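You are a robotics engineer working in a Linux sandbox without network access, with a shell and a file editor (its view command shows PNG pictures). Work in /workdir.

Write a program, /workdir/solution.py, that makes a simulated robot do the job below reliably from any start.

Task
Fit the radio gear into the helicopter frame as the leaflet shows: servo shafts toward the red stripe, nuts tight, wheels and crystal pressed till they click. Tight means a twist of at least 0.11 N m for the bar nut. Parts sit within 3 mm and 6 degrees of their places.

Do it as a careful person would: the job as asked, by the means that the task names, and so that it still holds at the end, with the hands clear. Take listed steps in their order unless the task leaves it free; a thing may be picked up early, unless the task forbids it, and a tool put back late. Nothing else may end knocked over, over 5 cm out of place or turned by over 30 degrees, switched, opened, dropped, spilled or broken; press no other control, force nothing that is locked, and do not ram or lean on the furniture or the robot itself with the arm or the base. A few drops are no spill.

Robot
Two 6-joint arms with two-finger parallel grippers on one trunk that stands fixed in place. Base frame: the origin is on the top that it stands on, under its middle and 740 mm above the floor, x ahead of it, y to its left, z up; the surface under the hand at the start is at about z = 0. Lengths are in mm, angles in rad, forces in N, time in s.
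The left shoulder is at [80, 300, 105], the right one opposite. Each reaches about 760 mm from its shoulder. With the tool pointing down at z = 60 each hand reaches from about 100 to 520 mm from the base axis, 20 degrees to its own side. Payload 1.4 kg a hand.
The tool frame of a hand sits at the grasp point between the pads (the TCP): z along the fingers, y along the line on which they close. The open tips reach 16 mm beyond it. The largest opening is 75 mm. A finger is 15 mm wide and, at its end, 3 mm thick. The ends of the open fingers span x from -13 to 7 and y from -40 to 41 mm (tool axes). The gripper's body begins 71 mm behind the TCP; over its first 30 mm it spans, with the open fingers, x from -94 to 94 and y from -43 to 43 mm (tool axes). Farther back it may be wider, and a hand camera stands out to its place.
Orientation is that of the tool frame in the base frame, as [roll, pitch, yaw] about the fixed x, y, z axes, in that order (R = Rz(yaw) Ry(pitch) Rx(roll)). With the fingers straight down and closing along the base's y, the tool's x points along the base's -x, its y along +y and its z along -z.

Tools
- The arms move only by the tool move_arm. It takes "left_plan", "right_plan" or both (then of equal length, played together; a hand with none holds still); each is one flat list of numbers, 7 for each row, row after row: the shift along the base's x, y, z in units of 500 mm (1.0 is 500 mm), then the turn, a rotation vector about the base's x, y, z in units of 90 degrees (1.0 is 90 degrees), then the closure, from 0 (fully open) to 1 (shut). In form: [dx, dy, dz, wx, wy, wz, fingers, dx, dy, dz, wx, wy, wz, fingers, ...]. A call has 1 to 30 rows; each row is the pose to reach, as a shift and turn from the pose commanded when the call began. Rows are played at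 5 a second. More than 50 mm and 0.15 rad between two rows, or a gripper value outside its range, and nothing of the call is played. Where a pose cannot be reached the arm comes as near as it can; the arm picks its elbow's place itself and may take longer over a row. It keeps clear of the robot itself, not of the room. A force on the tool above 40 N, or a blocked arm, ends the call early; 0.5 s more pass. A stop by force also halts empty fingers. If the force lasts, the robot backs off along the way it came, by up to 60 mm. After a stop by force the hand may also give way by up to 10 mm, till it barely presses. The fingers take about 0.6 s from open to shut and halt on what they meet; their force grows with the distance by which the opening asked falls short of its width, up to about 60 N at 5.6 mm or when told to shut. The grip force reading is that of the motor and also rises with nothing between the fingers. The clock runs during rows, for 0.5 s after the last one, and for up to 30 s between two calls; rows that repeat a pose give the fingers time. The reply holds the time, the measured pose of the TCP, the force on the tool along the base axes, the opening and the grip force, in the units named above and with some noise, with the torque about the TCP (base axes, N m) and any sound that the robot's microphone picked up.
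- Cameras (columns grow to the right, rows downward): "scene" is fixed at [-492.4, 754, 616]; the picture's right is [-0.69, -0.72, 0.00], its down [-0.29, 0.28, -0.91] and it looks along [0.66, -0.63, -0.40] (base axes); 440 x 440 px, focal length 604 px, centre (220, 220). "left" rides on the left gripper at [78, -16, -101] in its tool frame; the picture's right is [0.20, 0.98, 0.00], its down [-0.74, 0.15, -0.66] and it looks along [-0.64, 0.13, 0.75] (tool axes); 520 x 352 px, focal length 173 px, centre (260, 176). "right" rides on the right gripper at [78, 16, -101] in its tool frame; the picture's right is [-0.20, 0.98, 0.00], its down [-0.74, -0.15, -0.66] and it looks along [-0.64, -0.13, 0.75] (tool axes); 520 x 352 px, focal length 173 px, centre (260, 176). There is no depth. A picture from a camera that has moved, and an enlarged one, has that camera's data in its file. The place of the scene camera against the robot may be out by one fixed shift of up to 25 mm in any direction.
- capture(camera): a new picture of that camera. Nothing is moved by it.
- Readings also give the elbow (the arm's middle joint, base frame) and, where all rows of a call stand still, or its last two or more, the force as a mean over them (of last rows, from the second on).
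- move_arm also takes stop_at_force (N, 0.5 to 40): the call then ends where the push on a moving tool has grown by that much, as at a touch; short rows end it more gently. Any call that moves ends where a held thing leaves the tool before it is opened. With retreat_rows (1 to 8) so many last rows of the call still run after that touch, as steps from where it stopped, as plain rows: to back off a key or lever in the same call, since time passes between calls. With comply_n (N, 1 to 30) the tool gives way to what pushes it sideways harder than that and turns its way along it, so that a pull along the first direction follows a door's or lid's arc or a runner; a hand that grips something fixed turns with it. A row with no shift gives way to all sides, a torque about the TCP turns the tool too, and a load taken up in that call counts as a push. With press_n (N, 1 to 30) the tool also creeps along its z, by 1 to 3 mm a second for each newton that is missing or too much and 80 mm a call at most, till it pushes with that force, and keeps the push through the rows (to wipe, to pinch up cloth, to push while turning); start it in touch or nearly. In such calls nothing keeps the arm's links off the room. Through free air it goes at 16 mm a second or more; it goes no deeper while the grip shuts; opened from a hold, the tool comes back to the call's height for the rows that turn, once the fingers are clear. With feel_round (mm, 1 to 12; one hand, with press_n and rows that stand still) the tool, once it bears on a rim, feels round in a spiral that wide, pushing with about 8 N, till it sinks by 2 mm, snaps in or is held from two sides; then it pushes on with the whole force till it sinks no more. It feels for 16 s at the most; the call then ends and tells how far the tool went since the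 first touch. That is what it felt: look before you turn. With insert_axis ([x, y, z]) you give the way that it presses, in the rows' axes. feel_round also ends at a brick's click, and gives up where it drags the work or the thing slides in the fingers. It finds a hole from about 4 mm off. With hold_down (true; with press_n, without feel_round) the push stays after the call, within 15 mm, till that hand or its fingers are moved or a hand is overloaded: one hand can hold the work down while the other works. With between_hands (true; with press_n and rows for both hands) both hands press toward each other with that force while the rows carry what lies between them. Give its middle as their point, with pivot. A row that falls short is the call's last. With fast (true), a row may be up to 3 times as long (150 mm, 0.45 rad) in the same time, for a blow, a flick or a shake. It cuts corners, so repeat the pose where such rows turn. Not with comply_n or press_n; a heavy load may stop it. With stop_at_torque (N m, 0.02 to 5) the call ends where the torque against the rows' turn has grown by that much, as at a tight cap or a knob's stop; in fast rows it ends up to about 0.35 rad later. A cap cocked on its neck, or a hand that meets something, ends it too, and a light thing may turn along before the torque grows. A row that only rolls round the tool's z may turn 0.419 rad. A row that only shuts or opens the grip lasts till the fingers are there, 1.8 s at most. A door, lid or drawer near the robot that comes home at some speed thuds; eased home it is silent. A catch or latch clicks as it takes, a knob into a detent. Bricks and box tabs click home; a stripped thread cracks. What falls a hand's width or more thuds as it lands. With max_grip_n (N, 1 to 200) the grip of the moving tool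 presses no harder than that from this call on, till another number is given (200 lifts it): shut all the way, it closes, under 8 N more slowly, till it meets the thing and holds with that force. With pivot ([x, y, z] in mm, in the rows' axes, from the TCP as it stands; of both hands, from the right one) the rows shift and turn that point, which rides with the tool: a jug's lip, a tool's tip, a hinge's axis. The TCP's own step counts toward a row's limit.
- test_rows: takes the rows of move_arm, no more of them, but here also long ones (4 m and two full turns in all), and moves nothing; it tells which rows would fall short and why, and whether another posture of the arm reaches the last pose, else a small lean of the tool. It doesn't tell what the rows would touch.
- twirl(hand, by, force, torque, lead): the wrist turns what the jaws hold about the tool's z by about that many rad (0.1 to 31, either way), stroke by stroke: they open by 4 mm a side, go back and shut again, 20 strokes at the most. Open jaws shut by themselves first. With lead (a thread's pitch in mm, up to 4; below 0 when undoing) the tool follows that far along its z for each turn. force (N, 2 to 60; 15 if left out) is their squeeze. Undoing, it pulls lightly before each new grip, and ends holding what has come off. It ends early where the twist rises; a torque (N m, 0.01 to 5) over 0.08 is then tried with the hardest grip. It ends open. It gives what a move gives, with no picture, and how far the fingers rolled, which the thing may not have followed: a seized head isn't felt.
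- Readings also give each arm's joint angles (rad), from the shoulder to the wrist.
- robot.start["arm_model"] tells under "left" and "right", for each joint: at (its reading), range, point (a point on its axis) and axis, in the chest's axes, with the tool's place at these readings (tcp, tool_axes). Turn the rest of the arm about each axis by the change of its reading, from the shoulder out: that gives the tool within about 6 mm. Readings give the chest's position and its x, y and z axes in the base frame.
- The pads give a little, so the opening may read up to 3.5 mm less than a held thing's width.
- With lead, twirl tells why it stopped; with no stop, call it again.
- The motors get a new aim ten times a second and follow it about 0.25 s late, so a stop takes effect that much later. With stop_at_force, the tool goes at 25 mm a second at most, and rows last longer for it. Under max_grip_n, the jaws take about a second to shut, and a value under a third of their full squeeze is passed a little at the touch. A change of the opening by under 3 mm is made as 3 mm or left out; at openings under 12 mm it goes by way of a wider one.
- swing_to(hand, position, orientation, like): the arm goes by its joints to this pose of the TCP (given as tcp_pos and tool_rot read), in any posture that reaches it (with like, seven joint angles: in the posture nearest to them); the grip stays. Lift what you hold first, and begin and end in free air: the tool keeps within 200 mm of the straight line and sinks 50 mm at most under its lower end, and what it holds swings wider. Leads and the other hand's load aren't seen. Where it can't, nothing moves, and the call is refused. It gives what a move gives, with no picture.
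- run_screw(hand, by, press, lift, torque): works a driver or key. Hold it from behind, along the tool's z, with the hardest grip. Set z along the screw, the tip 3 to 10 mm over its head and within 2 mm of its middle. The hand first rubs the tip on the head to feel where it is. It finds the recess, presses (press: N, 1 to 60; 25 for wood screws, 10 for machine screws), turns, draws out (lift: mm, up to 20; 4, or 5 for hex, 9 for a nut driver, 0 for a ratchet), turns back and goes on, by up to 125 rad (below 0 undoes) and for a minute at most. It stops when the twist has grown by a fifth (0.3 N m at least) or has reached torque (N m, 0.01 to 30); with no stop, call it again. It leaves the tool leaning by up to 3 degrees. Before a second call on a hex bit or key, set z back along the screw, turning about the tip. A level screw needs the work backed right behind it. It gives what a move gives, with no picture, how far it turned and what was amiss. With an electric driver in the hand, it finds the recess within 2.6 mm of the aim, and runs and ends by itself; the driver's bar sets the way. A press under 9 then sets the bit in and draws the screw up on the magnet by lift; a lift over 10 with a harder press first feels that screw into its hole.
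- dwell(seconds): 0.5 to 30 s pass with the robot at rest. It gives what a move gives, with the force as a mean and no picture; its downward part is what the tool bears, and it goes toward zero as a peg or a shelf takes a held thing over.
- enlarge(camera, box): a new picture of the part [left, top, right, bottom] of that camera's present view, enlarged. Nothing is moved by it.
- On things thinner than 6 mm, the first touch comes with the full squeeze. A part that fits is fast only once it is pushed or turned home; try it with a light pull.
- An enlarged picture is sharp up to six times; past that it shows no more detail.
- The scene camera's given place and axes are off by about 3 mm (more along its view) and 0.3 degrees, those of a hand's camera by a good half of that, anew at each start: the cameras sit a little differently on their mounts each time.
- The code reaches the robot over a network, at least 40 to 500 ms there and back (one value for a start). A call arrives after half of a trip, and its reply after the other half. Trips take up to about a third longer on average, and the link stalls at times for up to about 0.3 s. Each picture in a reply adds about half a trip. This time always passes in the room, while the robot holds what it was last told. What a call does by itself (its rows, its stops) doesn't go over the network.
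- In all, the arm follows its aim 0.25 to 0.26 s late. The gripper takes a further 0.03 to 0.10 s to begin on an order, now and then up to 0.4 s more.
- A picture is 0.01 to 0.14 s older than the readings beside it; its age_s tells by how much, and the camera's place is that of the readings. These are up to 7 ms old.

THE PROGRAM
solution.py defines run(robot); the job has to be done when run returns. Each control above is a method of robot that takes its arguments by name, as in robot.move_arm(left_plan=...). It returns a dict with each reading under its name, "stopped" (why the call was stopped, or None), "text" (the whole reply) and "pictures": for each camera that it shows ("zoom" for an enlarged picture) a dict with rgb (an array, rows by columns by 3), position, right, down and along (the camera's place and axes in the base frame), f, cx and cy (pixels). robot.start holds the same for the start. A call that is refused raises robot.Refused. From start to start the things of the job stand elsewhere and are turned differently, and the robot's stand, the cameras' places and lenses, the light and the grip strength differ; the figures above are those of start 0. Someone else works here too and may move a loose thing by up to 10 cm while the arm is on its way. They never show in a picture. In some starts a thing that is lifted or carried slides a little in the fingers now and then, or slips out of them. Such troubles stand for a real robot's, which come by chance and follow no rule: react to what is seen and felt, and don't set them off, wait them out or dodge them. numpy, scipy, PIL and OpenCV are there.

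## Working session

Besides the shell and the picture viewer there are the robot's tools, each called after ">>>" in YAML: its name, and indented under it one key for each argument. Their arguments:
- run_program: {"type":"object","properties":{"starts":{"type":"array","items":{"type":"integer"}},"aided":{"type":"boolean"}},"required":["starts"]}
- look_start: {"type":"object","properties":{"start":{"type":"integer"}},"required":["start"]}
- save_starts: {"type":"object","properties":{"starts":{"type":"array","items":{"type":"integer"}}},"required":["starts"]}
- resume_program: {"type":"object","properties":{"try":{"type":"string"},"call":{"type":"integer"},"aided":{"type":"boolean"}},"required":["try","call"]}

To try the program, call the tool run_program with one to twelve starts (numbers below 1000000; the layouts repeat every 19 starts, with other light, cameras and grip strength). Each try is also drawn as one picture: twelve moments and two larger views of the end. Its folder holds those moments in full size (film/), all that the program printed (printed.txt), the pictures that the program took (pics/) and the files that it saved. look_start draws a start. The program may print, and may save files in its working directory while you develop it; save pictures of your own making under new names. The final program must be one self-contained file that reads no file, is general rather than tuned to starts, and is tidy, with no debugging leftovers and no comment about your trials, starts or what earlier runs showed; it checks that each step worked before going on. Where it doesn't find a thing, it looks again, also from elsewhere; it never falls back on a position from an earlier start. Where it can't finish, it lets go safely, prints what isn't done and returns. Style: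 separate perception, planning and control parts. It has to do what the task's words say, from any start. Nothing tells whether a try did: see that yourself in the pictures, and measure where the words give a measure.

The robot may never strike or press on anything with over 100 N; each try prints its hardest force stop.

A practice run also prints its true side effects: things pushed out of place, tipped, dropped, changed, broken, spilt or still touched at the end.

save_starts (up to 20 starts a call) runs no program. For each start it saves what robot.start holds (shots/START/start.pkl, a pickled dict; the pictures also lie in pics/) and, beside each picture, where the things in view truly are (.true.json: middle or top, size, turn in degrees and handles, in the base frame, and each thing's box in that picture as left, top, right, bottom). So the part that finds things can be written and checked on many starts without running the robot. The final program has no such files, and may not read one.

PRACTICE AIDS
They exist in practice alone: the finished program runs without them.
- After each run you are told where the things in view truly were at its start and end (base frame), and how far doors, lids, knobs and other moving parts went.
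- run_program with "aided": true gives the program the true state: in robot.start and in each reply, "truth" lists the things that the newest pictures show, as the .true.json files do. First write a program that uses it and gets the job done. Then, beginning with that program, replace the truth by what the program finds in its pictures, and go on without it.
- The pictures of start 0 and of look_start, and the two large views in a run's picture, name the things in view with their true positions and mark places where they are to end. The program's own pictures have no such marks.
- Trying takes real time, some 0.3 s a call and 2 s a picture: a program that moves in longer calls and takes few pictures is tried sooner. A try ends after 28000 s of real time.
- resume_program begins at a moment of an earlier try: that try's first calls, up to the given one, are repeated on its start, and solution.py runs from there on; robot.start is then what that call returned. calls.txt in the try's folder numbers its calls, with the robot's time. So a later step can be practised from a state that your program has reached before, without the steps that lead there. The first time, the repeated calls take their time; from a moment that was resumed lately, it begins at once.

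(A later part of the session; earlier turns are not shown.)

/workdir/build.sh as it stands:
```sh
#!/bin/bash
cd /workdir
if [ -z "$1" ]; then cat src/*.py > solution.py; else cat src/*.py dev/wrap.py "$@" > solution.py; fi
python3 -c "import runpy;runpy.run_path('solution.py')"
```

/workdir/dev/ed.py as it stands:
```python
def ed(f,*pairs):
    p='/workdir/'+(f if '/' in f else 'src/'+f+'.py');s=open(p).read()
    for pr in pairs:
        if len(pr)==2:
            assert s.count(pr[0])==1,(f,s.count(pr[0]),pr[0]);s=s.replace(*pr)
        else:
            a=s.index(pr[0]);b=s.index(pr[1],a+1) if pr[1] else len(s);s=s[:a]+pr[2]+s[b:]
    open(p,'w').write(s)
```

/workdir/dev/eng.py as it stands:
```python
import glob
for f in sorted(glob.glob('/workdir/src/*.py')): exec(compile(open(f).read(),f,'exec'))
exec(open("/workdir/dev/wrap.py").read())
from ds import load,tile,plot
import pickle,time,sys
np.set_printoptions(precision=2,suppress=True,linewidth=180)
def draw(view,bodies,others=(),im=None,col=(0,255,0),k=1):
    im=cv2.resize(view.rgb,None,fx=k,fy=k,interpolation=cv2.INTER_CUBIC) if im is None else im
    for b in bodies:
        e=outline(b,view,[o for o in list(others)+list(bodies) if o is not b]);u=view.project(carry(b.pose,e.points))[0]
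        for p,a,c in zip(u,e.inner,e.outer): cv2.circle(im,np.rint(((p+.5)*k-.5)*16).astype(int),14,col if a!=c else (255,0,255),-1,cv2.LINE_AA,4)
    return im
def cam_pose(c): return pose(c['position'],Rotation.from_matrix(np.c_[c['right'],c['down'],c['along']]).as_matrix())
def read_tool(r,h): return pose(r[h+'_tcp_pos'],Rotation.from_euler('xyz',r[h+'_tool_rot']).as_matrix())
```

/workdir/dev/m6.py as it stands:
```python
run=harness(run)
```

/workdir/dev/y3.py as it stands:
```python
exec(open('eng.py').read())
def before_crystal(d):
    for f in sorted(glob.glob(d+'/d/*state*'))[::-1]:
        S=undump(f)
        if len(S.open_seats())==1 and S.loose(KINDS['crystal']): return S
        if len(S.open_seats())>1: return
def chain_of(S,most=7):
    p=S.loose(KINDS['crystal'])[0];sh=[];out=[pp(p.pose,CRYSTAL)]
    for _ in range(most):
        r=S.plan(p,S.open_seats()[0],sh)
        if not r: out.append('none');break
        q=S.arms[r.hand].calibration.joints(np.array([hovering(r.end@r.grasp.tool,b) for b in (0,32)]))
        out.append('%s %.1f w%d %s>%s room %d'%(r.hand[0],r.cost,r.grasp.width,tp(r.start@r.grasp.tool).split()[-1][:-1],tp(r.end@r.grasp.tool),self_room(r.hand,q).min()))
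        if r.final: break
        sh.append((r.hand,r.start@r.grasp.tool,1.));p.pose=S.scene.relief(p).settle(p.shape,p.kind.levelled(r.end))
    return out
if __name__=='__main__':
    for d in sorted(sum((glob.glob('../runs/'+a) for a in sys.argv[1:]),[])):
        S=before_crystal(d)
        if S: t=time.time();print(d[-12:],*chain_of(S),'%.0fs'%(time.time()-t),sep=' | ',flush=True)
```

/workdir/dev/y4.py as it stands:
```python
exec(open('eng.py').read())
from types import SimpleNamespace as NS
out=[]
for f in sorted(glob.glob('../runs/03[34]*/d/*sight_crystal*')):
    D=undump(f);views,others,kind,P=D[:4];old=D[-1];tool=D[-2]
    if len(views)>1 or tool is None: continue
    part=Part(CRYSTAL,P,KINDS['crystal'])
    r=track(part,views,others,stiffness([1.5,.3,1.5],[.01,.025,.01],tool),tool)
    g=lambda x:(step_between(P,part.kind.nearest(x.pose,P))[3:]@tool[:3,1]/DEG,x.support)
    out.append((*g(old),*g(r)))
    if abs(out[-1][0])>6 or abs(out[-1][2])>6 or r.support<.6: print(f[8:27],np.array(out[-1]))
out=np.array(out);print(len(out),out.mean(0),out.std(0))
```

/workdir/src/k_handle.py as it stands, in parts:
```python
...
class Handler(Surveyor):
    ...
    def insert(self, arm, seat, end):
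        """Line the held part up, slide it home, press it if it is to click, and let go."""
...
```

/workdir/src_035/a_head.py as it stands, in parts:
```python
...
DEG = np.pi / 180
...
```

```bash
cd /workdir/dev; sed -i 's/D=undump(f);views.*/views,others,kind,(P,_,tool),old=undump(f)/' y4.py; (timeout 560 python3 y3.py '033_*' '034_*25*' 2>&1 | grep -v "^plan\|^\[" | cut -c1-300 > /tmp/y3.txt &) ; timeout 550 python3 y4.py | grep -v track; sleep 100; cat /tmp/y3.txt
```

```text
033_start231/d/1338 [ 6.83  0.68 -1.48  0.63]
033_start231/d/1364 [-6.18  0.69 -2.51  0.68]
033_start233/d/1268 [-13.96   0.61   0.04   0.65]
033_start233/d/1310 [-6.19  0.77 -5.18  0.76]
033_start234/d/1262 [-19.12   0.69  -1.15   0.63]
033_start234/d/1265 [21.4   0.73  0.46  0.76]
033_start244/d/1258 [-7.24  0.75 -0.44  0.61]
034_start249/d/1287 [-18.16   0.75  -0.32   0.62]
034_start254/d/1237 [0.08 0.59 0.17 0.59]
034_start254/d/1240 [0.8  0.56 0.67 0.56]
034_start254/d/1263 [-15.47   0.75  -3.24   0.6 ]
034_start254/d/1316 [ 3.42  0.74 -6.28  0.85]
034_start255/d/1272 [ 7.08  0.84 -0.18  0.73]
034_start261/d/1131 [ 7.74  0.89 -2.52  0.73]
034_start262/d/1464 [-0.41  0.57  0.02  0.57]
034_start264/d/1235 [0.17 0.58 0.32 0.58]
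107 [-0.9   0.75 -0.56  0.74] [4.72 0.08 1.98 0.08]
```

```bash
sleep 45; cat /tmp/y3.txt; pgrep -f y3.py
```

```text
033_start229 | (-95.6 -42.3 15.4 y-44.3 t87.7) | l 4.7 w12 l48>(-152 20 36 h180 l-40) room 40 | l 0.2 w12 l10>(27 64 71 h-0 l10) room 88 | 10s
033_start231 | (-100.2 209.9 15.4 y156.4 t87.7) | l 7.8 w12 l2>(-140 210 29 h90 l2) room 66 | l 4.4 w12 l-38>(-146 211 34 h-60 l50) room 42 | l 0.3 w6 l-5>(29 65 71 h90 l-5) room 88 | 19s
033_start233 | (-84.2 102.1 15.4 y-153.9 t87.7) | l 8.4 w12 l-3>(-143 38 29 h-150 l-3) room 83 | l 4.9 w12 l-33>(-151 34 33 h30 l55) room 73 | l 0.6 w12 l20>(25 64 71 h-0 l20) room 88 | 19s
033_start234 | (-113.7 217.2 15.4 y-99.8 t87.7) | l 6.0 w12 l-23>(-146 210 33 h-60 l56) room 40 | l 0.3 w6 l-10>(29 66 71 h90 l-10) room 88 | 10s
033_start237 | (-12.2 -169.9 15.4 y-111.1 t87.7) | r 9.2 w12 l37>(-106 -199 29 h120 l37) room 87 | r 4.9 w12 l-33>(-151 -134 33 h-30 l55) room 67 | l 0.5 w12 l15>(26 64 71 h-0 l15) room 88 | 20s
033_start240 | (-95.2 -32.1 15.4 y-75.5 t87.7) | l 5.2 w12 l43>(-185 54 36 h-150 l-40) room 46 | l 0.4 w6 l-10>(29 66 71 h90 l-10) room 88 | 10s
033_start241 | (-104.4 152.7 15.4 y-30.7 t87.7) | l 5.5 w12 l-33>(-151 206 33 h-30 l55) room 72 | l 0.1 w12 l10>(27 64 71 h-0 l10) room 88 | 9s
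033_start244 | (-74.2 182.0 15.4 y-127.4 t87.7) | l 6.2 w12 l-23>(-115 266 33 h-30 l56) room 60 | l 0.1 w12 l10>(27 64 71 h-0 l10) room 88 | 10s
034_start251 | (-86.0 147.6 15.4 y2.0 t87.7) | l 5.1 w12 l48>(-186 54 36 h-150 l-40) room 34 | l 0.3 w6 l-5>(29 65 71 h90 l-5) room 88 | 10s
034_start254 | (-92.2 143.4 15.4 y-172.0 t87.7) | l 8.1 w12 l2>(-184 75 29 h-150 l2) room 61 | l 4.5 w12 l-38>(-186 74 34 h30 l50) room 37 | l 0.3 w6 l-5>(29 65 71 h90 l-5) room 88 | 21s
034_start255 | (-82.2 94.2 15.4 y-50.5 t87.7) | l 4.8 w12 l48>(-186 54 36 h-150 l-40) room 42 | l 0.3 w6 l-5>(29 65 71 h90 l-5) room 88 | 10s
034_start257 | (-118.8 107.4 15.4 y87.0 t87.7) | l 4.6 w12 l-33>(-151 206 33 h-30 l55) room 72 | l 0.1 w12 l10>(27 64 71 h-0 l10) room 88 | 9s
034_start258 | (-79.9 -18.9 15.4 y23.3 t87.7) | l 4.6 w12 l-33>(-153 -40 33 h-0 l55) room 48 | l 0.2 w6 l-0>(29 64 72 h90 l-0) room 88 | 10s
```

```bash
cd /workdir; python3 - <<'E'
import glob,re
for f in sorted(glob.glob('runs/02[6-9]*/log.txt')+glob.glob('runs/03[0-4]*/log.txt')):
    last=None;down=False;g=[]
    for l in open(f):
        if 'grip crystal' in l: g.append(float(l.split('[')[-1].strip(']\n').split()[4]))
        if '* set_down' in l: down=True
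        if 'plan crystal (' in l:
            P=re.findall(r"'\((.*?)\)'",l)
            if last and down and float(last[2].split('t')[1])<30:
                up=float(P[0].split()[2])>35
                print(f[5:17],l.split()[0],last[0].split()[-1],last[1].split()[-1],last[2].split()[-1],g,'STOOD' if up else 'fell')
            if down: g=[]
            last=P;down=False
E
grep -n -B1 -A5 "^CRYSTAL =" src/c_shapes.py | cut -c1-170
```

```text
026_start0/l [593 l43 l-40 t4.8 [-1.0, -2.2] STOOD
026_start0/l [620 l7 l8 t0.0 [-0.0, -0.7] fell
028_start190 [1452 l55 l-32 t0.0 [12.6, 0.7] fell
028_start191 [2028 l43 l-38 t0.0 [-5.0, 2.3] STOOD
032_start198 [1389 l48 l-40 t0.0 [-0.6, -1.3] STOOD
032_start200 [1228 l-33 l55 t0.0 [-5.0, -1.9] STOOD
032_start201 [1294 l-33 l55 t0.0 [2.0, 0.3] STOOD
032_start204 [1333 l48 l-40 t0.0 [-2.5, -0.1] STOOD
032_start205 [1455 l40 l40 t0.0 [1.7, -16.7, -0.3] fell
032_start205 [1499 l-38 l50 t0.0 [-0.4, -4.9] STOOD
032_start205 [1580 l20 l20 t0.0 [-2.4, -0.1] STOOD
033_start229 [1385 l48 l-40 t0.0 [-1.9, -0.8] STOOD
033_start231 [1370 l-38 l50 t0.0 [0.8, -6.2] STOOD
033_start233 [1277 l-47 l41 t0.0 [-14.0, -1.1] fell
033_start233 [1316 l53 l-35 t0.0 [-1.8, -6.2] STOOD
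033_start233 [1429 l20 l20 t0.0 [-3.8, 0.1] STOOD
033_start234 [1277 l-42 l46 t0.0 [-19.1, 21.4] fell
033_start234 [1295 l-28 l55 t4.7 [-0.1, 0.6] STOOD
033_start237 [1373 l-33 l55 t0.0 [-3.7, 0.4] STOOD
033_start240 [1283 l43 l-40 t4.7 [-1.6, 0.3] STOOD
033_start244 [1267 l-30 l53 t4.7 [-7.2, 5.4] STOOD
034_start247 [1233 l48 l-40 t0.0 [-3.0, 0.1] STOOD
034_start251 [1237 l48 l-40 t0.0 [-2.7, 0.3] STOOD
034_start254 [1269 l-38 l50 t0.0 [0.2, -15.5] fell
034_start254 [1288 l-23 l56 t9.4 [3.9, -3.8] fell
034_start254 [1325 l53 l-35 t0.0 [3.4, -1.2] STOOD
034_start255 [1278 l48 l-40 t0.0 [-1.6, 7.1] STOOD
034_start257 [1200 l-33 l55 t0.0 [5.0, 1.6] STOOD
034_start258 [1232 l-33 l55 t0.0 [-3.3, -2.8] STOOD
034_start260 [1184 l-33 l55 t0.0 [-5.0, -2.3] STOOD
034_start261 [1144 l-29 l-29 t0.0 [7.7, 2.8, -1.5] fell
034_start261 [1163 l48 l-40 t0.0 [-2.2, -2.6] STOOD
034_start262 [1470 l-33 l55 t0.0 [2.1, -0.4] STOOD
034_start264 [1241 l-33 l50 t4.7 [5.2, 0.2] STOOD
034_start265 [1342 l48 l-40 t0.0 [-1.9, -2.7] STOOD
79-BATTERY = Shape([block(56, 29, (0, 29), "green", 2), label(24.2, 22.2, 29, "white")])
80:CRYSTAL = Shape([can(6, 12, 1.5, (0, 12), "silver"), block(6, 12, (12, 21), "orange", 0.6)], 1, mirror="silver")
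81-# What is printed on a top, each line with the x of its middle, its height and its width, and whether it is light or dark.
82-LETTERING = {GYRO: ([("GYRO", -0.2, 6.6, 24.6)], 1), BATTERY: ([("4.8 V", 4.4, 5.4, 17.6), ("600 mAh", -6.2, 3.4, 18.4)], -1)}
83-
84-
```

```bash
cd /workdir && python3 - <<'E'
import sys;sys.path.insert(0,'dev')
from ed import ed
ed('h_zgrasp',('tilts = shares * np.minimum(0.6 * toppling, 0.65)','tilts = shares * np.clip(np.minimum(0.6 * toppling, toppling - 10 * DEG), 0, 0.65)'))
E
cd dev; timeout 200 python3 y3.py '033_*234' '033_*244' '034_*264' 2>&1 | grep -v "^plan\|^\[" | cut -c1-300; cd ..; rm -rf src_036; cp -r src src_036; ./build.sh dev/m6.py; df -h . | tail -1
```

```text
033_start234 | (-113.7 217.2 15.4 y-99.8 t87.7) | l 7.8 w12 l-2>(-140 202 29 h-90 l-2) room 72 | l 4.5 w12 l-33>(-146 211 33 h-60 l55) room 40 | l 0.3 w6 l-10>(29 66 71 h90 l-10) room 88 | 20s
033_start244 | (-74.2 182.0 15.4 y-127.4 t87.7) | l 8.0 w12 l2>(-140 210 29 h90 l2) room 72 | l 4.7 w12 l-33>(-151 -26 33 h30 l55) room 56 | l 0.1 w12 l10>(27 64 71 h-0 l10) room 88 | 19s
034_start264 | (-97.7 -50.0 15.4 y150.0 t87.7) | l 8.0 w12 l12>(-144 -47 29 h-120 l12) room 75 | l 4.6 w12 l-33>(-118 -200 33 h-0 l55) room 35 | l 0.0 w12 l5>(28 64 71 h-0 l5) room 88 | 19s
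/dev/vda        252G   19G   63G  23% /
```

>>> run_program:
  starts: [270,274,277,279,280,283,284,288,295,287,292,300]

```text
start 270: the program ran to its end; ended at 1240 s after 769 calls; force stops 0; side effects: none; picture: runs/036_start270/film.png
truly, at the start (base frame, mm): servo middle [457.0, -110.0, 34.0], turned 89.0 degrees; servo middle [466.0, -162.0, 34.0], turned 138.0 degrees; servo middle [370.0, -132.0, 34.0], turned -90.0 degrees; servo middle [370.0, -192.0, 34.0], turned -90.0 degrees; clamp bar middle [320.0, 95.0, 20.0], turned -94.0 degrees; clamp bar middle [164.0, 111.0, 15.0], turned 14.0 degrees; flight battery middle [221.0, 332.0, 27.0], turned 52.0 degrees; silver gyro middle [460.0, 278.0, 29.0], turned -90.0 degrees; red receiver middle [337.0, 253.0, 23.0], turned 85.0 degrees; bar nut middle [307.0, -34.0, 18.0], turned -93.0 degrees; bar nut middle [200.0, -139.0, 6.0], turned -165.0 degrees; servo wheel middle [300.0, -112.0, 17.0], turned -90.0 degrees; servo wheel middle [311.0, -199.0, 17.0], turned -155.0 degrees; servo wheel middle [213.0, 52.0, 17.0], turned 89.0 degrees; servo wheel middle [214.0, -39.0, 17.0], turned 16.0 degrees; receiver crystal middle [345.0, 215.0, 15.0], turned -90.0 degrees
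truly, at the end (base frame, mm): servo middle [429.0, 29.0, 48.0], turned -90.0 degrees; servo middle [429.0, -12.0, 48.0], turned -90.0 degrees; servo middle [429.0, -52.0, 48.0], turned -90.0 degrees; clamp bar middle [452.0, 19.0, 70.0], turned -97.0 degrees; clamp bar middle [164.0, 111.0, 15.0], turned 14.0 degrees; flight battery middle [221.0, 332.0, 27.0], turned 52.0 degrees; silver gyro middle [460.0, 278.0, 29.0], turned -90.0 degrees; red receiver middle [337.0, 253.0, 23.0], turned 85.0 degrees; bar nut middle [307.0, -34.0, 18.0], turned -93.0 degrees; bar nut middle [200.0, -139.0, 6.0], turned -165.0 degrees; servo wheel middle [300.0, -112.0, 17.0], turned -90.0 degrees; servo wheel middle [311.0, -199.0, 17.0], turned -155.0 degrees; servo wheel middle [213.0, 52.0, 17.0], turned 89.0 degrees; servo wheel middle [214.0, -39.0, 17.0], turned 16.0 degrees; receiver crystal middle [345.0, 215.0, 15.0], turned -90.0 degrees; orange t-shirt middle [307.0, -376.0, 37.0], its own corners (two of the hem, then the upper outer ends) [[327.0, -431.0, 3.0], [290.0, -377.0, 1.0], [325.0, -284.0, 1.0], [357.0, -355.0, 1.0]], the middle of its top edge [324.0, -337.0, 53.0], 17% lying open
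Stopped: a bar could not be fitted.
Not fitted: bar, bar, nut, nut, wheel, wheel, wheel, wheel, receiver, gyro, battery, crystal.

start 274: the program ran to its end; ended at 2721 s after 1426 calls; force stops 0; side effects: none; picture: runs/036_start274/film.png
truly, at the start (base frame, mm): servo middle [460.0, -132.0, 34.0], turned -90.0 degrees; servo middle [460.0, -192.0, 34.0], turned -90.0 degrees; servo middle [370.0, -132.0, 34.0], turned -90.0 degrees; servo middle [299.0, -219.0, 34.0], turned 121.0 degrees; clamp bar middle [305.0, 63.0, 20.0], turned -90.0 degrees; clamp bar middle [206.0, 195.0, 19.0], turned -24.0 degrees; silver gyro middle [460.0, 278.0, 29.0], turned -90.0 degrees; red receiver middle [362.0, 277.0, 23.0], turned -31.0 degrees; bar nut middle [329.0, -61.0, 18.0], turned -152.0 degrees; servo wheel middle [300.0, -112.0, 17.0], turned -90.0 degrees; servo wheel middle [365.0, -196.0, 17.0], turned -22.0 degrees; servo wheel middle [219.0, -182.0, 17.0], turned 6.0 degrees; servo wheel middle [221.0, -61.0, 17.0], turned 163.0 degrees; receiver crystal middle [349.0, 161.0, 15.0], turned -143.0 degrees; orange t-shirt middle [307.0, -376.0, 37.0], its own corners (two of the hem, then the upper outer ends) [[327.0, -431.0, 3.0], [290.0, -377.0, 1.0], [325.0, -284.0, 1.0], [357.0, -355.0, 1.0]], the middle of its top edge [324.0, -337.0, 53.0], 17% lying open; red tape gun middle [324.0, 459.0, 29.0], turned 2.0 degrees
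truly, at the end (base frame, mm): servo middle [430.0, 68.0, 48.0], turned -90.0 degrees; clamp bar middle [457.0, 7.0, 62.0], turned -90.0 degrees; clamp bar middle [402.0, 7.0, 62.0], turned -90.0 degrees; flight battery middle [429.0, 190.0, 41.0], turned -90.0 degrees; silver gyro middle [401.0, 132.0, 43.0], turned -90.0 degrees; red receiver middle [458.0, 131.0, 37.0], turned -90.0 degrees; receiver crystal middle [458.0, 131.0, 54.0], turned -88.0 degrees; orange t-shirt middle [307.0, -376.0, 37.0], its own corners (two of the hem, then the upper outer ends) [[327.0, -431.0, 3.0], [290.0, -377.0, 1.0], [325.0, -284.0, 1.0], [357.0, -355.0, 1.0]], the middle of its top edge [324.0, -337.0, 53.0], 17% lying open; red tape gun middle [324.0, 459.0, 29.0], turned 2.0 degrees; blue lead middle [275.0, -545.0, 3.0]; blue plug middle [379.0, -515.0, 7.0], turned -90.0 degrees; blue plug middle [379.0, -575.0, 7.0], turned -90.0 degrees; brown carton right wall middle [280.0, 645.0, 4.0], turned to 2.0 degrees (shut 90.0, open 0.0); brown carton right bottom flap middle [203.0, 645.0, 4.0], turned to -0.0 degrees (shut 90.0, open 0.0); brown carton back wall middle [280.0, 675.0, 11.0], turned to 178.0 degrees (shut 90.0, open 0.0); brown carton back bottom flap middle [199.0, 675.0, 11.0], turned to 0.0 degrees (shut 90.0, open 0.0)
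truly, parts that move: brown carton right wall turns from 90 (shut) to 0 (open) degrees: 2 at the start, 2 to 2 on the way, 2 at the end; brown carton right bottom flap turns from 90 (shut) to 0 (open) degrees: -0 at the start, -0 to -0 on the way, -0 at the end; brown carton back wall turns from 90 (shut) to 0 (open) degrees: 178 at the start, 178 to 178 on the way, 178 at the end; brown carton back bottom flap turns from 90 (shut) to 0 (open) degrees: 0 at the start, 0 to 0 on the way, 0 at the end
All parts are fitted.

start 277: the program ran to its end; ended at 2350 s after 1268 calls; force stops 0; side effects: none; picture: runs/036_start277/film.png
truly, at the start (base frame, mm): servo middle [460.0, -82.0, 34.0], turned -90.0 degrees; servo middle [480.0, -122.0, 34.0], turned 105.0 degrees; servo middle [370.0, -82.0, 34.0], turned -90.0 degrees; servo middle [399.0, -157.0, 34.0], turned 24.0 degrees; clamp bar middle [305.0, 113.0, 20.0], turned -90.0 degrees; clamp bar middle [189.0, 230.0, 8.0], turned 98.0 degrees; flight battery middle [174.0, 102.0, 15.0], turned 168.0 degrees; silver gyro middle [460.0, 328.0, 29.0], turned -90.0 degrees; red receiver middle [375.0, 318.0, 23.0], turned -90.0 degrees; bar nut middle [335.0, -14.0, 18.0], turned -72.0 degrees; bar nut middle [120.0, 60.0, 6.0], turned 158.0 degrees; servo wheel middle [300.0, -62.0, 17.0], turned -90.0 degrees; servo wheel middle [300.0, -117.0, 17.0], turned -90.0 degrees; servo wheel middle [217.0, -34.0, 17.0], turned -107.0 degrees; servo wheel middle [96.0, 4.0, 5.0], turned -166.0 degrees; receiver crystal middle [350.0, 98.0, 15.0], turned -66.0 degrees
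truly, at the end (base frame, mm): servo middle [430.0, 78.0, 48.0], turned -90.0 degrees; servo middle [429.0, -3.0, 48.0], turned -90.0 degrees; servo middle [430.0, 118.0, 48.0], turned -90.0 degrees; servo middle [430.0, 38.0, 48.0], turned -90.0 degrees; clamp bar middle [458.0, 58.0, 62.0], turned -90.0 degrees; clamp bar middle [403.0, 58.0, 62.0], turned 90.0 degrees; flight battery middle [430.0, 240.0, 41.0], turned -90.0 degrees; silver gyro middle [402.0, 182.0, 43.0], turned -90.0 degrees; red receiver middle [458.0, 181.0, 37.0], turned -90.0 degrees; bar nut middle [457.0, 58.0, 76.0], turned -82.0 degrees; bar nut middle [402.0, 58.0, 76.0], turned -144.0 degrees; servo wheel middle [439.0, 78.0, 70.0], turned -89.0 degrees; servo wheel middle [439.0, 38.0, 70.0], turned -74.0 degrees; servo wheel middle [439.0, 118.0, 70.0], turned -99.0 degrees; servo wheel middle [438.0, -3.0, 70.0], turned -91.0 degrees; receiver crystal middle [458.0, 181.0, 54.0], turned -90.0 degrees
All parts are fitted.

start 279: the program ran to its end; ended at 2295 s after 1239 calls; force stops 0; side effects: none; picture: runs/036_start279/film.png
truly, at the start (base frame, mm): servo middle [460.0, 68.0, 34.0], turned -90.0 degrees; servo middle [500.0, 28.0, 34.0], turned -97.0 degrees; servo middle [370.0, 68.0, 34.0], turned -90.0 degrees; servo middle [352.0, -62.0, 10.0], turned 131.0 degrees; clamp bar middle [305.0, 263.0, 20.0], turned -90.0 degrees; clamp bar middle [187.0, 420.0, 17.0], turned -172.0 degrees; flight battery middle [244.0, 511.0, 27.0], turned -112.0 degrees; silver gyro middle [473.0, 457.0, 29.0], turned 4.0 degrees; red receiver middle [357.0, 474.0, 23.0], turned 108.0 degrees; bar nut middle [330.0, 163.0, 18.0], turned 1.0 degrees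; bar nut middle [280.0, 366.0, 18.0], turned 145.0 degrees; servo wheel middle [300.0, 88.0, 17.0], turned -90.0 degrees; receiver crystal middle [325.0, 421.0, 15.0], turned -121.0 degrees; helicopter frame middle [430.0, 268.0, 45.0], turned -90.0 degrees; radio board middle [360.0, 268.0, 9.0], turned -90.0 degrees; blue plug middle [379.0, -315.0, 7.0], turned -90.0 degrees
truly, at the end (base frame, mm): servo middle [430.0, 228.0, 48.0], turned -91.0 degrees; servo middle [430.0, 188.0, 48.0], turned -91.0 degrees; servo middle [430.0, 268.0, 48.0], turned -90.0 degrees; servo middle [429.0, 148.0, 48.0], turned -90.0 degrees; clamp bar middle [457.0, 208.0, 62.0], turned -90.0 degrees; clamp bar middle [402.0, 208.0, 62.0], turned -90.0 degrees; flight battery middle [429.0, 390.0, 41.0], turned -90.0 degrees; silver gyro middle [401.0, 331.0, 43.0], turned -90.0 degrees; red receiver middle [458.0, 332.0, 37.0], turned -90.0 degrees; bar nut middle [402.0, 208.0, 76.0], turned -154.0 degrees; bar nut middle [457.0, 208.0, 76.0], turned 104.0 degrees; servo wheel middle [439.0, 268.0, 70.0], turned 37.0 degrees; servo wheel middle [439.0, 228.0, 70.0], turned 66.0 degrees; servo wheel middle [439.0, 188.0, 70.0], turned -122.0 degrees; servo wheel middle [438.0, 148.0, 70.0], turned -159.0 degrees; receiver crystal middle [458.0, 332.0, 54.0], turned 90.0 degrees
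All parts are fitted.

start 280: the program ran to its end; ended at 2895 s after 1444 calls; force stops 0; side effects: none; picture: runs/036_start280/film.png
truly, at the start (base frame, mm): servo middle [460.0, -132.0, 34.0], turned -90.0 degrees; servo middle [496.0, -206.0, 34.0], turned -122.0 degrees; servo middle [370.0, -132.0, 34.0], turned -90.0 degrees; servo middle [343.0, -189.0, 34.0], turned 168.0 degrees; clamp bar middle [305.0, 63.0, 20.0], turned -90.0 degrees; clamp bar middle [189.0, 140.0, 17.0], turned -4.0 degrees; flight battery middle [223.0, 337.0, 27.0], turned -100.0 degrees; silver gyro middle [460.0, 278.0, 29.0], turned -90.0 degrees; red receiver middle [334.0, 285.0, 23.0], turned 10.0 degrees; bar nut middle [322.0, 165.0, 18.0], turned 169.0 degrees; bar nut middle [161.0, 41.0, 6.0], turned -6.0 degrees; servo wheel middle [300.0, -112.0, 17.0], turned -90.0 degrees; servo wheel middle [300.0, -167.0, 17.0], turned -90.0 degrees; servo wheel middle [166.0, -171.0, 5.0], turned 18.0 degrees; servo wheel middle [118.0, -121.0, 5.0], turned 16.0 degrees; receiver crystal middle [497.0, 259.0, 15.0], turned -100.0 degrees
truly, at the end (base frame, mm): servo middle [429.0, 28.0, 48.0], turned -90.0 degrees; servo middle [429.0, -11.0, 48.0], turned -89.0 degrees; servo middle [430.0, 69.0, 48.0], turned -90.0 degrees; servo middle [429.0, -52.0, 48.0], turned -90.0 degrees; clamp bar middle [457.0, 8.0, 62.0], turned -90.0 degrees; clamp bar middle [402.0, 8.0, 62.0], turned -91.0 degrees; flight battery middle [430.0, 190.0, 42.0], turned -90.0 degrees; silver gyro middle [400.0, 132.0, 43.0], turned -90.0 degrees; red receiver middle [458.0, 132.0, 37.0], turned -90.0 degrees; bar nut middle [457.0, 8.0, 76.0], turned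 124.0 degrees; bar nut middle [402.0, 8.0, 76.0], turned 4.0 degrees; servo wheel middle [439.0, 69.0, 70.0], turned -65.0 degrees; servo wheel middle [438.0, 28.0, 70.0], turned -57.0 degrees; servo wheel middle [438.0, -11.0, 70.0], turned -61.0 degrees; servo wheel middle [438.0, -52.0, 70.0], turned 108.0 degrees; receiver crystal middle [458.0, 132.0, 54.0], turned 89.0 degrees
All parts are fitted.

start 283: the program ran to its end; ended at 2360 s after 1244 calls; force stops 0; side effects: none; picture: runs/036_start283/film.png
truly, at the start (base frame, mm): servo middle [390.0, -32.0, 34.0], turned -51.0 degrees; servo middle [426.0, -106.0, 34.0], turned -10.0 degrees; servo middle [320.0, -32.0, 34.0], turned -90.0 degrees; servo middle [327.0, -147.0, 10.0], turned -153.0 degrees; clamp bar middle [255.0, 163.0, 20.0], turned -90.0 degrees; clamp bar middle [150.0, 244.0, 17.0], turned 73.0 degrees; flight battery middle [195.0, 379.0, 27.0], turned 165.0 degrees; silver gyro middle [410.0, 378.0, 29.0], turned -90.0 degrees; red receiver middle [336.0, 370.0, 23.0], turned 62.0 degrees; bar nut middle [277.0, 43.0, 18.0], turned 179.0 degrees; bar nut middle [230.0, 279.0, 18.0], turned 167.0 degrees; servo wheel middle [250.0, -12.0, 17.0], turned -90.0 degrees; servo wheel middle [250.0, -67.0, 17.0], turned -90.0 degrees; servo wheel middle [100.0, 67.0, 5.0], turned -173.0 degrees; servo wheel middle [227.0, 30.0, 17.0], turned -44.0 degrees; receiver crystal middle [284.0, 117.0, 15.0], turned 59.0 degrees
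truly, at the end (base frame, mm): servo middle [380.0, 88.0, 48.0], turned -91.0 degrees; servo middle [380.0, 128.0, 48.0], turned -90.0 degrees; servo middle [380.0, 168.0, 48.0], turned -90.0 degrees; servo middle [380.0, 49.0, 48.0], turned -90.0 degrees; flight battery middle [380.0, 289.0, 42.0], turned -91.0 degrees; silver gyro middle [351.0, 232.0, 43.0], turned -90.0 degrees; red receiver middle [409.0, 232.0, 37.0], turned -90.0 degrees; bar nut middle [352.0, 108.0, 76.0], turned -28.0 degrees; receiver crystal middle [409.0, 232.0, 54.0], turned 89.0 degrees; orange t-shirt middle [257.0, -276.0, 37.0], its own corners (two of the hem, then the upper outer ends) [[277.0, -331.0, 3.0], [240.0, -277.0, 1.0], [275.0, -184.0, 1.0], [307.0, -255.0, 1.0]], the middle of its top edge [274.0, -237.0, 53.0], 17% lying open; blue lead middle [225.0, -445.0, 3.0]; blue plug middle [329.0, -415.0, 7.0], turned -90.0 degrees; blue plug middle [329.0, -475.0, 7.0], turned -90.0 degrees; red tape gun middle [274.0, 559.0, 29.0], turned 2.0 degrees; green plug middle [329.0, -545.0, 7.0], turned -90.0 degrees; radio board middle [310.0, 168.0, 9.0], turned -90.0 degrees
All parts are fitted.

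start 284: the program ran to its end; ended at 2626 s after 1237 calls; force stops 0; side effects: none; picture: runs/036_start284/film.png
truly, at the start (base frame, mm): servo middle [460.0, -132.0, 34.0], turned -90.0 degrees; servo middle [486.0, -251.0, 10.0], turned -124.0 degrees; servo middle [370.0, -132.0, 34.0], turned -90.0 degrees; servo middle [370.0, -192.0, 34.0], turned -90.0 degrees; clamp bar middle [305.0, 63.0, 20.0], turned -90.0 degrees; clamp bar middle [175.0, 205.0, 8.0], turned -82.0 degrees; flight battery middle [271.0, 228.0, 27.0], turned 34.0 degrees; silver gyro middle [452.0, 251.0, 29.0], turned 179.0 degrees; red receiver middle [375.0, 268.0, 23.0], turned -90.0 degrees; bar nut middle [318.0, -44.0, 18.0], turned 32.0 degrees; servo wheel middle [300.0, -112.0, 17.0], turned -90.0 degrees; servo wheel middle [300.0, -167.0, 17.0], turned -90.0 degrees; servo wheel middle [121.0, -132.0, 5.0], turned 172.0 degrees; receiver crystal middle [341.0, 157.0, 15.0], turned -119.0 degrees; orange t-shirt middle [307.0, -376.0, 37.0], its own corners (two of the hem, then the upper outer ends) [[327.0, -431.0, 3.0], [290.0, -377.0, 1.0], [325.0, -284.0, 1.0], [357.0, -355.0, 1.0]], the middle of its top edge [324.0, -337.0, 53.0], 17% lying open; red tape gun middle [324.0, 459.0, 29.0], turned 2.0 degrees
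truly, at the end (base frame, mm): servo middle [430.0, -12.0, 48.0], turned -89.0 degrees; servo middle [430.0, -52.0, 48.0], turned -90.0 degrees; servo middle [430.0, 68.0, 48.0], turned -90.0 degrees; servo middle [430.0, 27.0, 48.0], turned -90.0 degrees; clamp bar middle [457.0, 8.0, 62.0], turned -90.0 degrees; clamp bar middle [403.0, 8.0, 62.0], turned 90.0 degrees; flight battery middle [430.0, 190.0, 42.0], turned -90.0 degrees; silver gyro middle [401.0, 132.0, 43.0], turned -91.0 degrees; red receiver middle [458.0, 131.0, 37.0], turned -90.0 degrees; bar nut middle [457.0, 8.0, 76.0], turned 98.0 degrees; bar nut middle [402.0, 8.0, 76.0], turned -161.0 degrees; servo wheel middle [439.0, 27.0, 70.0], turned -53.0 degrees; servo wheel middle [439.0, -12.0, 70.0], turned -6.0 degrees; servo wheel middle [439.0, -52.0, 70.0], turned -89.0 degrees; servo wheel middle [439.0, 68.0, 70.0], turned 98.0 degrees; receiver crystal middle [458.0, 131.0, 54.0], turned -90.0 degrees
All parts are fitted.

start 288: the program ran to its end; ended at 2570 s after 1330 calls; force stops 0; side effects: none; picture: runs/036_start288/film.png
truly, at the start (base frame, mm): servo middle [457.0, -145.0, 34.0], turned 93.0 degrees; servo middle [505.0, -211.0, 34.0], turned 28.0 degrees; servo middle [370.0, -132.0, 34.0], turned -90.0 degrees; servo middle [383.0, -182.0, 34.0], turned 57.0 degrees; clamp bar middle [305.0, 63.0, 20.0], turned -90.0 degrees; clamp bar middle [245.0, 109.0, 20.0], turned 91.0 degrees; flight battery middle [237.0, 332.0, 27.0], turned 169.0 degrees; silver gyro middle [460.0, 278.0, 29.0], turned -90.0 degrees; red receiver middle [377.0, 256.0, 23.0], turned -102.0 degrees; bar nut middle [345.0, 163.0, 18.0], turned 0.0 degrees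; bar nut middle [109.0, -165.0, 6.0], turned -73.0 degrees; servo wheel middle [286.0, -211.0, 17.0], turned 119.0 degrees; servo wheel middle [159.0, -78.0, 5.0], turned 12.0 degrees; servo wheel middle [135.0, 46.0, 5.0], turned 159.0 degrees; receiver crystal middle [333.0, 279.0, 15.0], turned 70.0 degrees; orange t-shirt middle [307.0, -376.0, 37.0], its own corners (two of the hem, then the upper outer ends) [[327.0, -431.0, 3.0], [290.0, -377.0, 1.0], [325.0, -284.0, 1.0], [357.0, -355.0, 1.0]], the middle of its top edge [324.0, -337.0, 53.0], 17% lying open
truly, at the end (base frame, mm): servo middle [429.0, -12.0, 48.0], turned -90.0 degrees; servo middle [429.0, -53.0, 48.0], turned -90.0 degrees; servo middle [430.0, 68.0, 48.0], turned -90.0 degrees; servo middle [430.0, 28.0, 48.0], turned -91.0 degrees; clamp bar middle [457.0, 8.0, 62.0], turned -90.0 degrees; clamp bar middle [402.0, 8.0, 62.0], turned 90.0 degrees; flight battery middle [430.0, 190.0, 42.0], turned -90.0 degrees; silver gyro middle [400.0, 132.0, 43.0], turned -90.0 degrees; red receiver middle [459.0, 132.0, 37.0], turned -90.0 degrees; bar nut middle [457.0, 8.0, 76.0], turned -114.0 degrees; bar nut middle [402.0, 8.0, 76.0], turned 161.0 degrees; servo wheel middle [439.0, 28.0, 70.0], turned -66.0 degrees; servo wheel middle [438.0, -53.0, 70.0], turned -146.0 degrees; servo wheel middle [439.0, 68.0, 70.0], turned -165.0 degrees; servo wheel middle [438.0, -12.0, 70.0], turned 118.0 degrees; receiver crystal middle [459.0, 132.0, 54.0], turned 90.0 degrees
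All parts are fitted.

start 295: the program ran to its end; ended at 3086 s after 1715 calls; force stops 0; side effects: none; picture: runs/036_start295/film.png
truly, at the start (base frame, mm): servo middle [460.0, 68.0, 34.0], turned -90.0 degrees; servo middle [494.0, 16.0, 34.0], turned -170.0 degrees; servo middle [370.0, 68.0, 34.0], turned -90.0 degrees; servo middle [425.0, -6.0, 34.0], turned 49.0 degrees; clamp bar middle [305.0, 263.0, 20.0], turned -90.0 degrees; clamp bar middle [181.0, 331.0, 15.0], turned 121.0 degrees; flight battery middle [212.0, 482.0, 27.0], turned 12.0 degrees; silver gyro middle [487.0, 473.0, 29.0], turned 135.0 degrees; red receiver middle [375.0, 468.0, 23.0], turned -90.0 degrees; bar nut middle [340.0, 141.0, 18.0], turned -157.0 degrees; bar nut middle [200.0, 98.0, 10.0], turned -60.0 degrees; servo wheel middle [297.0, 154.0, 17.0], turned -7.0 degrees; servo wheel middle [300.0, 33.0, 17.0], turned -90.0 degrees; servo wheel middle [204.0, 2.0, 10.0], turned -2.0 degrees; servo wheel middle [158.0, 203.0, 5.0], turned -24.0 degrees; receiver crystal middle [310.0, 375.0, 15.0], turned -1.0 degrees
truly, at the end (base frame, mm): servo middle [430.0, 229.0, 48.0], turned -90.0 degrees; servo middle [430.0, 189.0, 48.0], turned -90.0 degrees; servo middle [430.0, 268.0, 48.0], turned -90.0 degrees; servo middle [430.0, 148.0, 48.0], turned -90.0 degrees; clamp bar middle [457.0, 208.0, 62.0], turned -90.0 degrees; clamp bar middle [403.0, 209.0, 62.0], turned -90.0 degrees; flight battery middle [430.0, 390.0, 42.0], turned -90.0 degrees; silver gyro middle [401.0, 333.0, 43.0], turned -90.0 degrees; red receiver middle [458.0, 333.0, 37.0], turned -90.0 degrees; bar nut middle [403.0, 208.0, 76.0], turned -169.0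 degrees; bar nut middle [458.0, 208.0, 76.0], turned -91.0 degrees; servo wheel middle [439.0, 229.0, 70.0], turned 138.0 degrees; servo wheel middle [439.0, 268.0, 70.0], turned -32.0 degrees; servo wheel middle [439.0, 148.0, 70.0], turned -165.0 degrees; servo wheel middle [439.0, 189.0, 70.0], turned -151.0 degrees; blue lead middle [275.0, -345.0, 3.0]
All parts are fitted.

start 287: the program ran to its end; ended at 3091 s after 1365 calls; force stops 0; side effects: none; picture: runs/036_start287/film.png
truly, at the start (base frame, mm): servo middle [477.0, -147.0, 34.0], turned 86.0 degrees; servo middle [301.0, -55.0, 34.0], turned 167.0 degrees; servo middle [370.0, -132.0, 34.0], turned -90.0 degrees; servo middle [292.0, -250.0, 10.0], turned 121.0 degrees; clamp bar middle [305.0, 63.0, 20.0], turned -90.0 degrees; clamp bar middle [177.0, 118.0, 8.0], turned -101.0 degrees; flight battery middle [226.0, 319.0, 27.0], turned 30.0 degrees; silver gyro middle [473.0, 266.0, 29.0], turned -155.0 degrees; red receiver middle [339.0, 212.0, 23.0], turned 2.0 degrees; bar nut middle [344.0, -38.0, 18.0], turned -101.0 degrees; bar nut middle [277.0, 166.0, 18.0], turned -70.0 degrees; servo wheel middle [300.0, -112.0, 17.0], turned -90.0 degrees; servo wheel middle [300.0, -167.0, 17.0], turned -90.0 degrees; servo wheel middle [133.0, -2.0, 5.0], turned -116.0 degrees; servo wheel middle [93.0, -138.0, 5.0], turned 21.0 degrees; receiver crystal middle [334.0, 134.0, 15.0], turned 35.0 degrees
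truly, at the end (base frame, mm): servo middle [430.0, -52.0, 48.0], turned -90.0 degrees; servo middle [430.0, 68.0, 48.0], turned -91.0 degrees; servo middle [430.0, 28.0, 48.0], turned -90.0 degrees; servo middle [430.0, -12.0, 48.0], turned -90.0 degrees; clamp bar middle [457.0, 8.0, 62.0], turned -90.0 degrees; clamp bar middle [402.0, 9.0, 62.0], turned 90.0 degrees; flight battery middle [430.0, 190.0, 42.0], turned -90.0 degrees; silver gyro middle [402.0, 133.0, 43.0], turned -90.0 degrees; red receiver middle [459.0, 131.0, 37.0], turned -90.0 degrees; bar nut middle [457.0, 8.0, 76.0], turned -159.0 degrees; bar nut middle [402.0, 8.0, 76.0], turned 43.0 degrees; servo wheel middle [439.0, 68.0, 70.0], turned -67.0 degrees; servo wheel middle [439.0, 28.0, 70.0], turned -52.0 degrees; servo wheel middle [439.0, -12.0, 70.0], turned -145.0 degrees; servo wheel middle [439.0, -52.0, 70.0], turned 117.0 degrees; receiver crystal middle [459.0, 131.0, 54.0], turned -90.0 degrees
All parts are fitted.

start 292: the program ran to its end; ended at 2275 s after 1361 calls; force stops 0; side effects: none; picture: runs/036_start292/film.png
truly, at the start (base frame, mm): servo middle [414.0, -148.0, 34.0], turned 77.0 degrees; servo middle [460.0, -192.0, 34.0], turned -90.0 degrees; servo middle [342.0, -137.0, 34.0], turned 10.0 degrees; servo middle [370.0, -192.0, 34.0], turned -90.0 degrees; clamp bar middle [341.0, 63.0, 20.0], turned -94.0 degrees; clamp bar middle [199.0, 257.0, 15.0], turned 83.0 degrees; flight battery middle [280.0, 244.0, 27.0], turned -91.0 degrees; silver gyro middle [460.0, 278.0, 29.0], turned -90.0 degrees; red receiver middle [375.0, 268.0, 23.0], turned -90.0 degrees; bar nut middle [305.0, -57.0, 18.0], turned -90.0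 degrees; bar nut middle [216.0, 19.0, 18.0], turned 25.0 degrees; servo wheel middle [312.0, -209.0, 17.0], turned 37.0 degrees; servo wheel middle [297.0, -95.0, 17.0], turned -111.0 degrees; servo wheel middle [204.0, -90.0, 10.0], turned 89.0 degrees; receiver crystal middle [340.0, 210.0, 15.0], turned 98.0 degrees; orange t-shirt middle [307.0, -376.0, 37.0], its own corners (two of the hem, then the upper outer ends) [[327.0, -431.0, 3.0], [290.0, -377.0, 1.0], [325.0, -284.0, 1.0], [357.0, -355.0, 1.0]], the middle of its top edge [324.0, -337.0, 53.0], 17% lying open
truly, at the end (base frame, mm): servo middle [430.0, -12.0, 48.0], turned -91.0 degrees; servo middle [430.0, 68.0, 48.0], turned -90.0 degrees; servo middle [430.0, 27.0, 48.0], turned -90.0 degrees; clamp bar middle [457.0, 8.0, 62.0], turned -90.0 degrees; clamp bar middle [402.0, 7.0, 62.0], turned -90.0 degrees; flight battery middle [430.0, 190.0, 41.0], turned -91.0 degrees; silver gyro middle [400.0, 132.0, 43.0], turned -90.0 degrees; red receiver middle [458.0, 132.0, 37.0], turned -90.0 degrees; bar nut middle [457.0, 8.0, 76.0], turned 29.0 degrees; servo wheel middle [439.0, -12.0, 70.0], turned 87.0 degrees; servo wheel middle [439.0, 68.0, 70.0], turned -92.0 degrees; servo wheel middle [438.0, -52.0, 70.0], turned -134.0 degrees; servo wheel middle [439.0, 27.0, 70.0], turned 48.0 degrees; receiver crystal middle [458.0, 132.0, 54.0], turned -91.0 degrees; orange t-shirt middle [307.0, -376.0, 37.0], its own corners (two of the hem, then the upper outer ends) [[327.0, -431.0, 3.0], [290.0, -377.0, 1.0], [325.0, -284.0, 1.0], [357.0, -355.0, 1.0]], the middle of its top edge [324.0, -337.0, 53.0], 17% lying open; red tape gun middle [324.0, 459.0, 29.0], turned 2.0 degrees
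All parts are fitted.

start 300: the program ran to its end; ended at 2599 s after 1384 calls; force stops 0; side effects: none; picture: runs/036_start300/film.png
truly, at the start (base frame, mm): servo middle [485.0, -126.0, 34.0], turned 172.0 degrees; servo middle [460.0, -192.0, 34.0], turned -90.0 degrees; servo middle [345.0, 126.0, 34.0], turned -179.0 degrees; servo middle [368.0, -239.0, 27.0], turned -5.0 degrees; clamp bar middle [305.0, 63.0, 20.0], turned -90.0 degrees; clamp bar middle [226.0, 105.0, 20.0], turned 90.0 degrees; flight battery middle [280.0, 326.0, 27.0], turned -1.0 degrees; silver gyro middle [460.0, 278.0, 29.0], turned -90.0 degrees; red receiver middle [368.0, 281.0, 23.0], turned 29.0 degrees; bar nut middle [365.0, -111.0, 18.0], turned -74.0 degrees; bar nut middle [131.0, -42.0, 6.0], turned 176.0 degrees; servo wheel middle [354.0, -158.0, 17.0], turned 52.0 degrees; servo wheel middle [300.0, -167.0, 17.0], turned -90.0 degrees; servo wheel middle [187.0, -60.0, 5.0], turned -35.0 degrees; servo wheel middle [166.0, 19.0, 5.0], turned -136.0 degrees; receiver crystal middle [325.0, -110.0, 15.0], turned -146.0 degrees
truly, at the end (base frame, mm): servo middle [430.0, -13.0, 48.0], turned -90.0 degrees; servo middle [430.0, 28.0, 48.0], turned -89.0 degrees; servo middle [430.0, 68.0, 48.0], turned -90.0 degrees; servo middle [430.0, -52.0, 48.0], turned -90.0 degrees; clamp bar middle [458.0, 7.0, 62.0], turned -90.0 degrees; clamp bar middle [402.0, 8.0, 62.0], turned 90.0 degrees; flight battery middle [430.0, 190.0, 42.0], turned -90.0 degrees; silver gyro middle [402.0, 133.0, 43.0], turned -90.0 degrees; red receiver middle [459.0, 132.0, 37.0], turned -90.0 degrees; bar nut middle [458.0, 8.0, 76.0], turned -87.0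 degrees; bar nut middle [403.0, 8.0, 76.0], turned -144.0 degrees; servo wheel middle [439.0, -52.0, 70.0], turned 105.0 degrees; servo wheel middle [439.0, -13.0, 70.0], turned -90.0 degrees; servo wheel middle [439.0, 28.0, 70.0], turned 85.0 degrees; servo wheel middle [439.0, 68.0, 70.0], turned -87.0 degrees; receiver crystal middle [459.0, 132.0, 54.0], turned 89.0 degrees
All parts are fitted.
```

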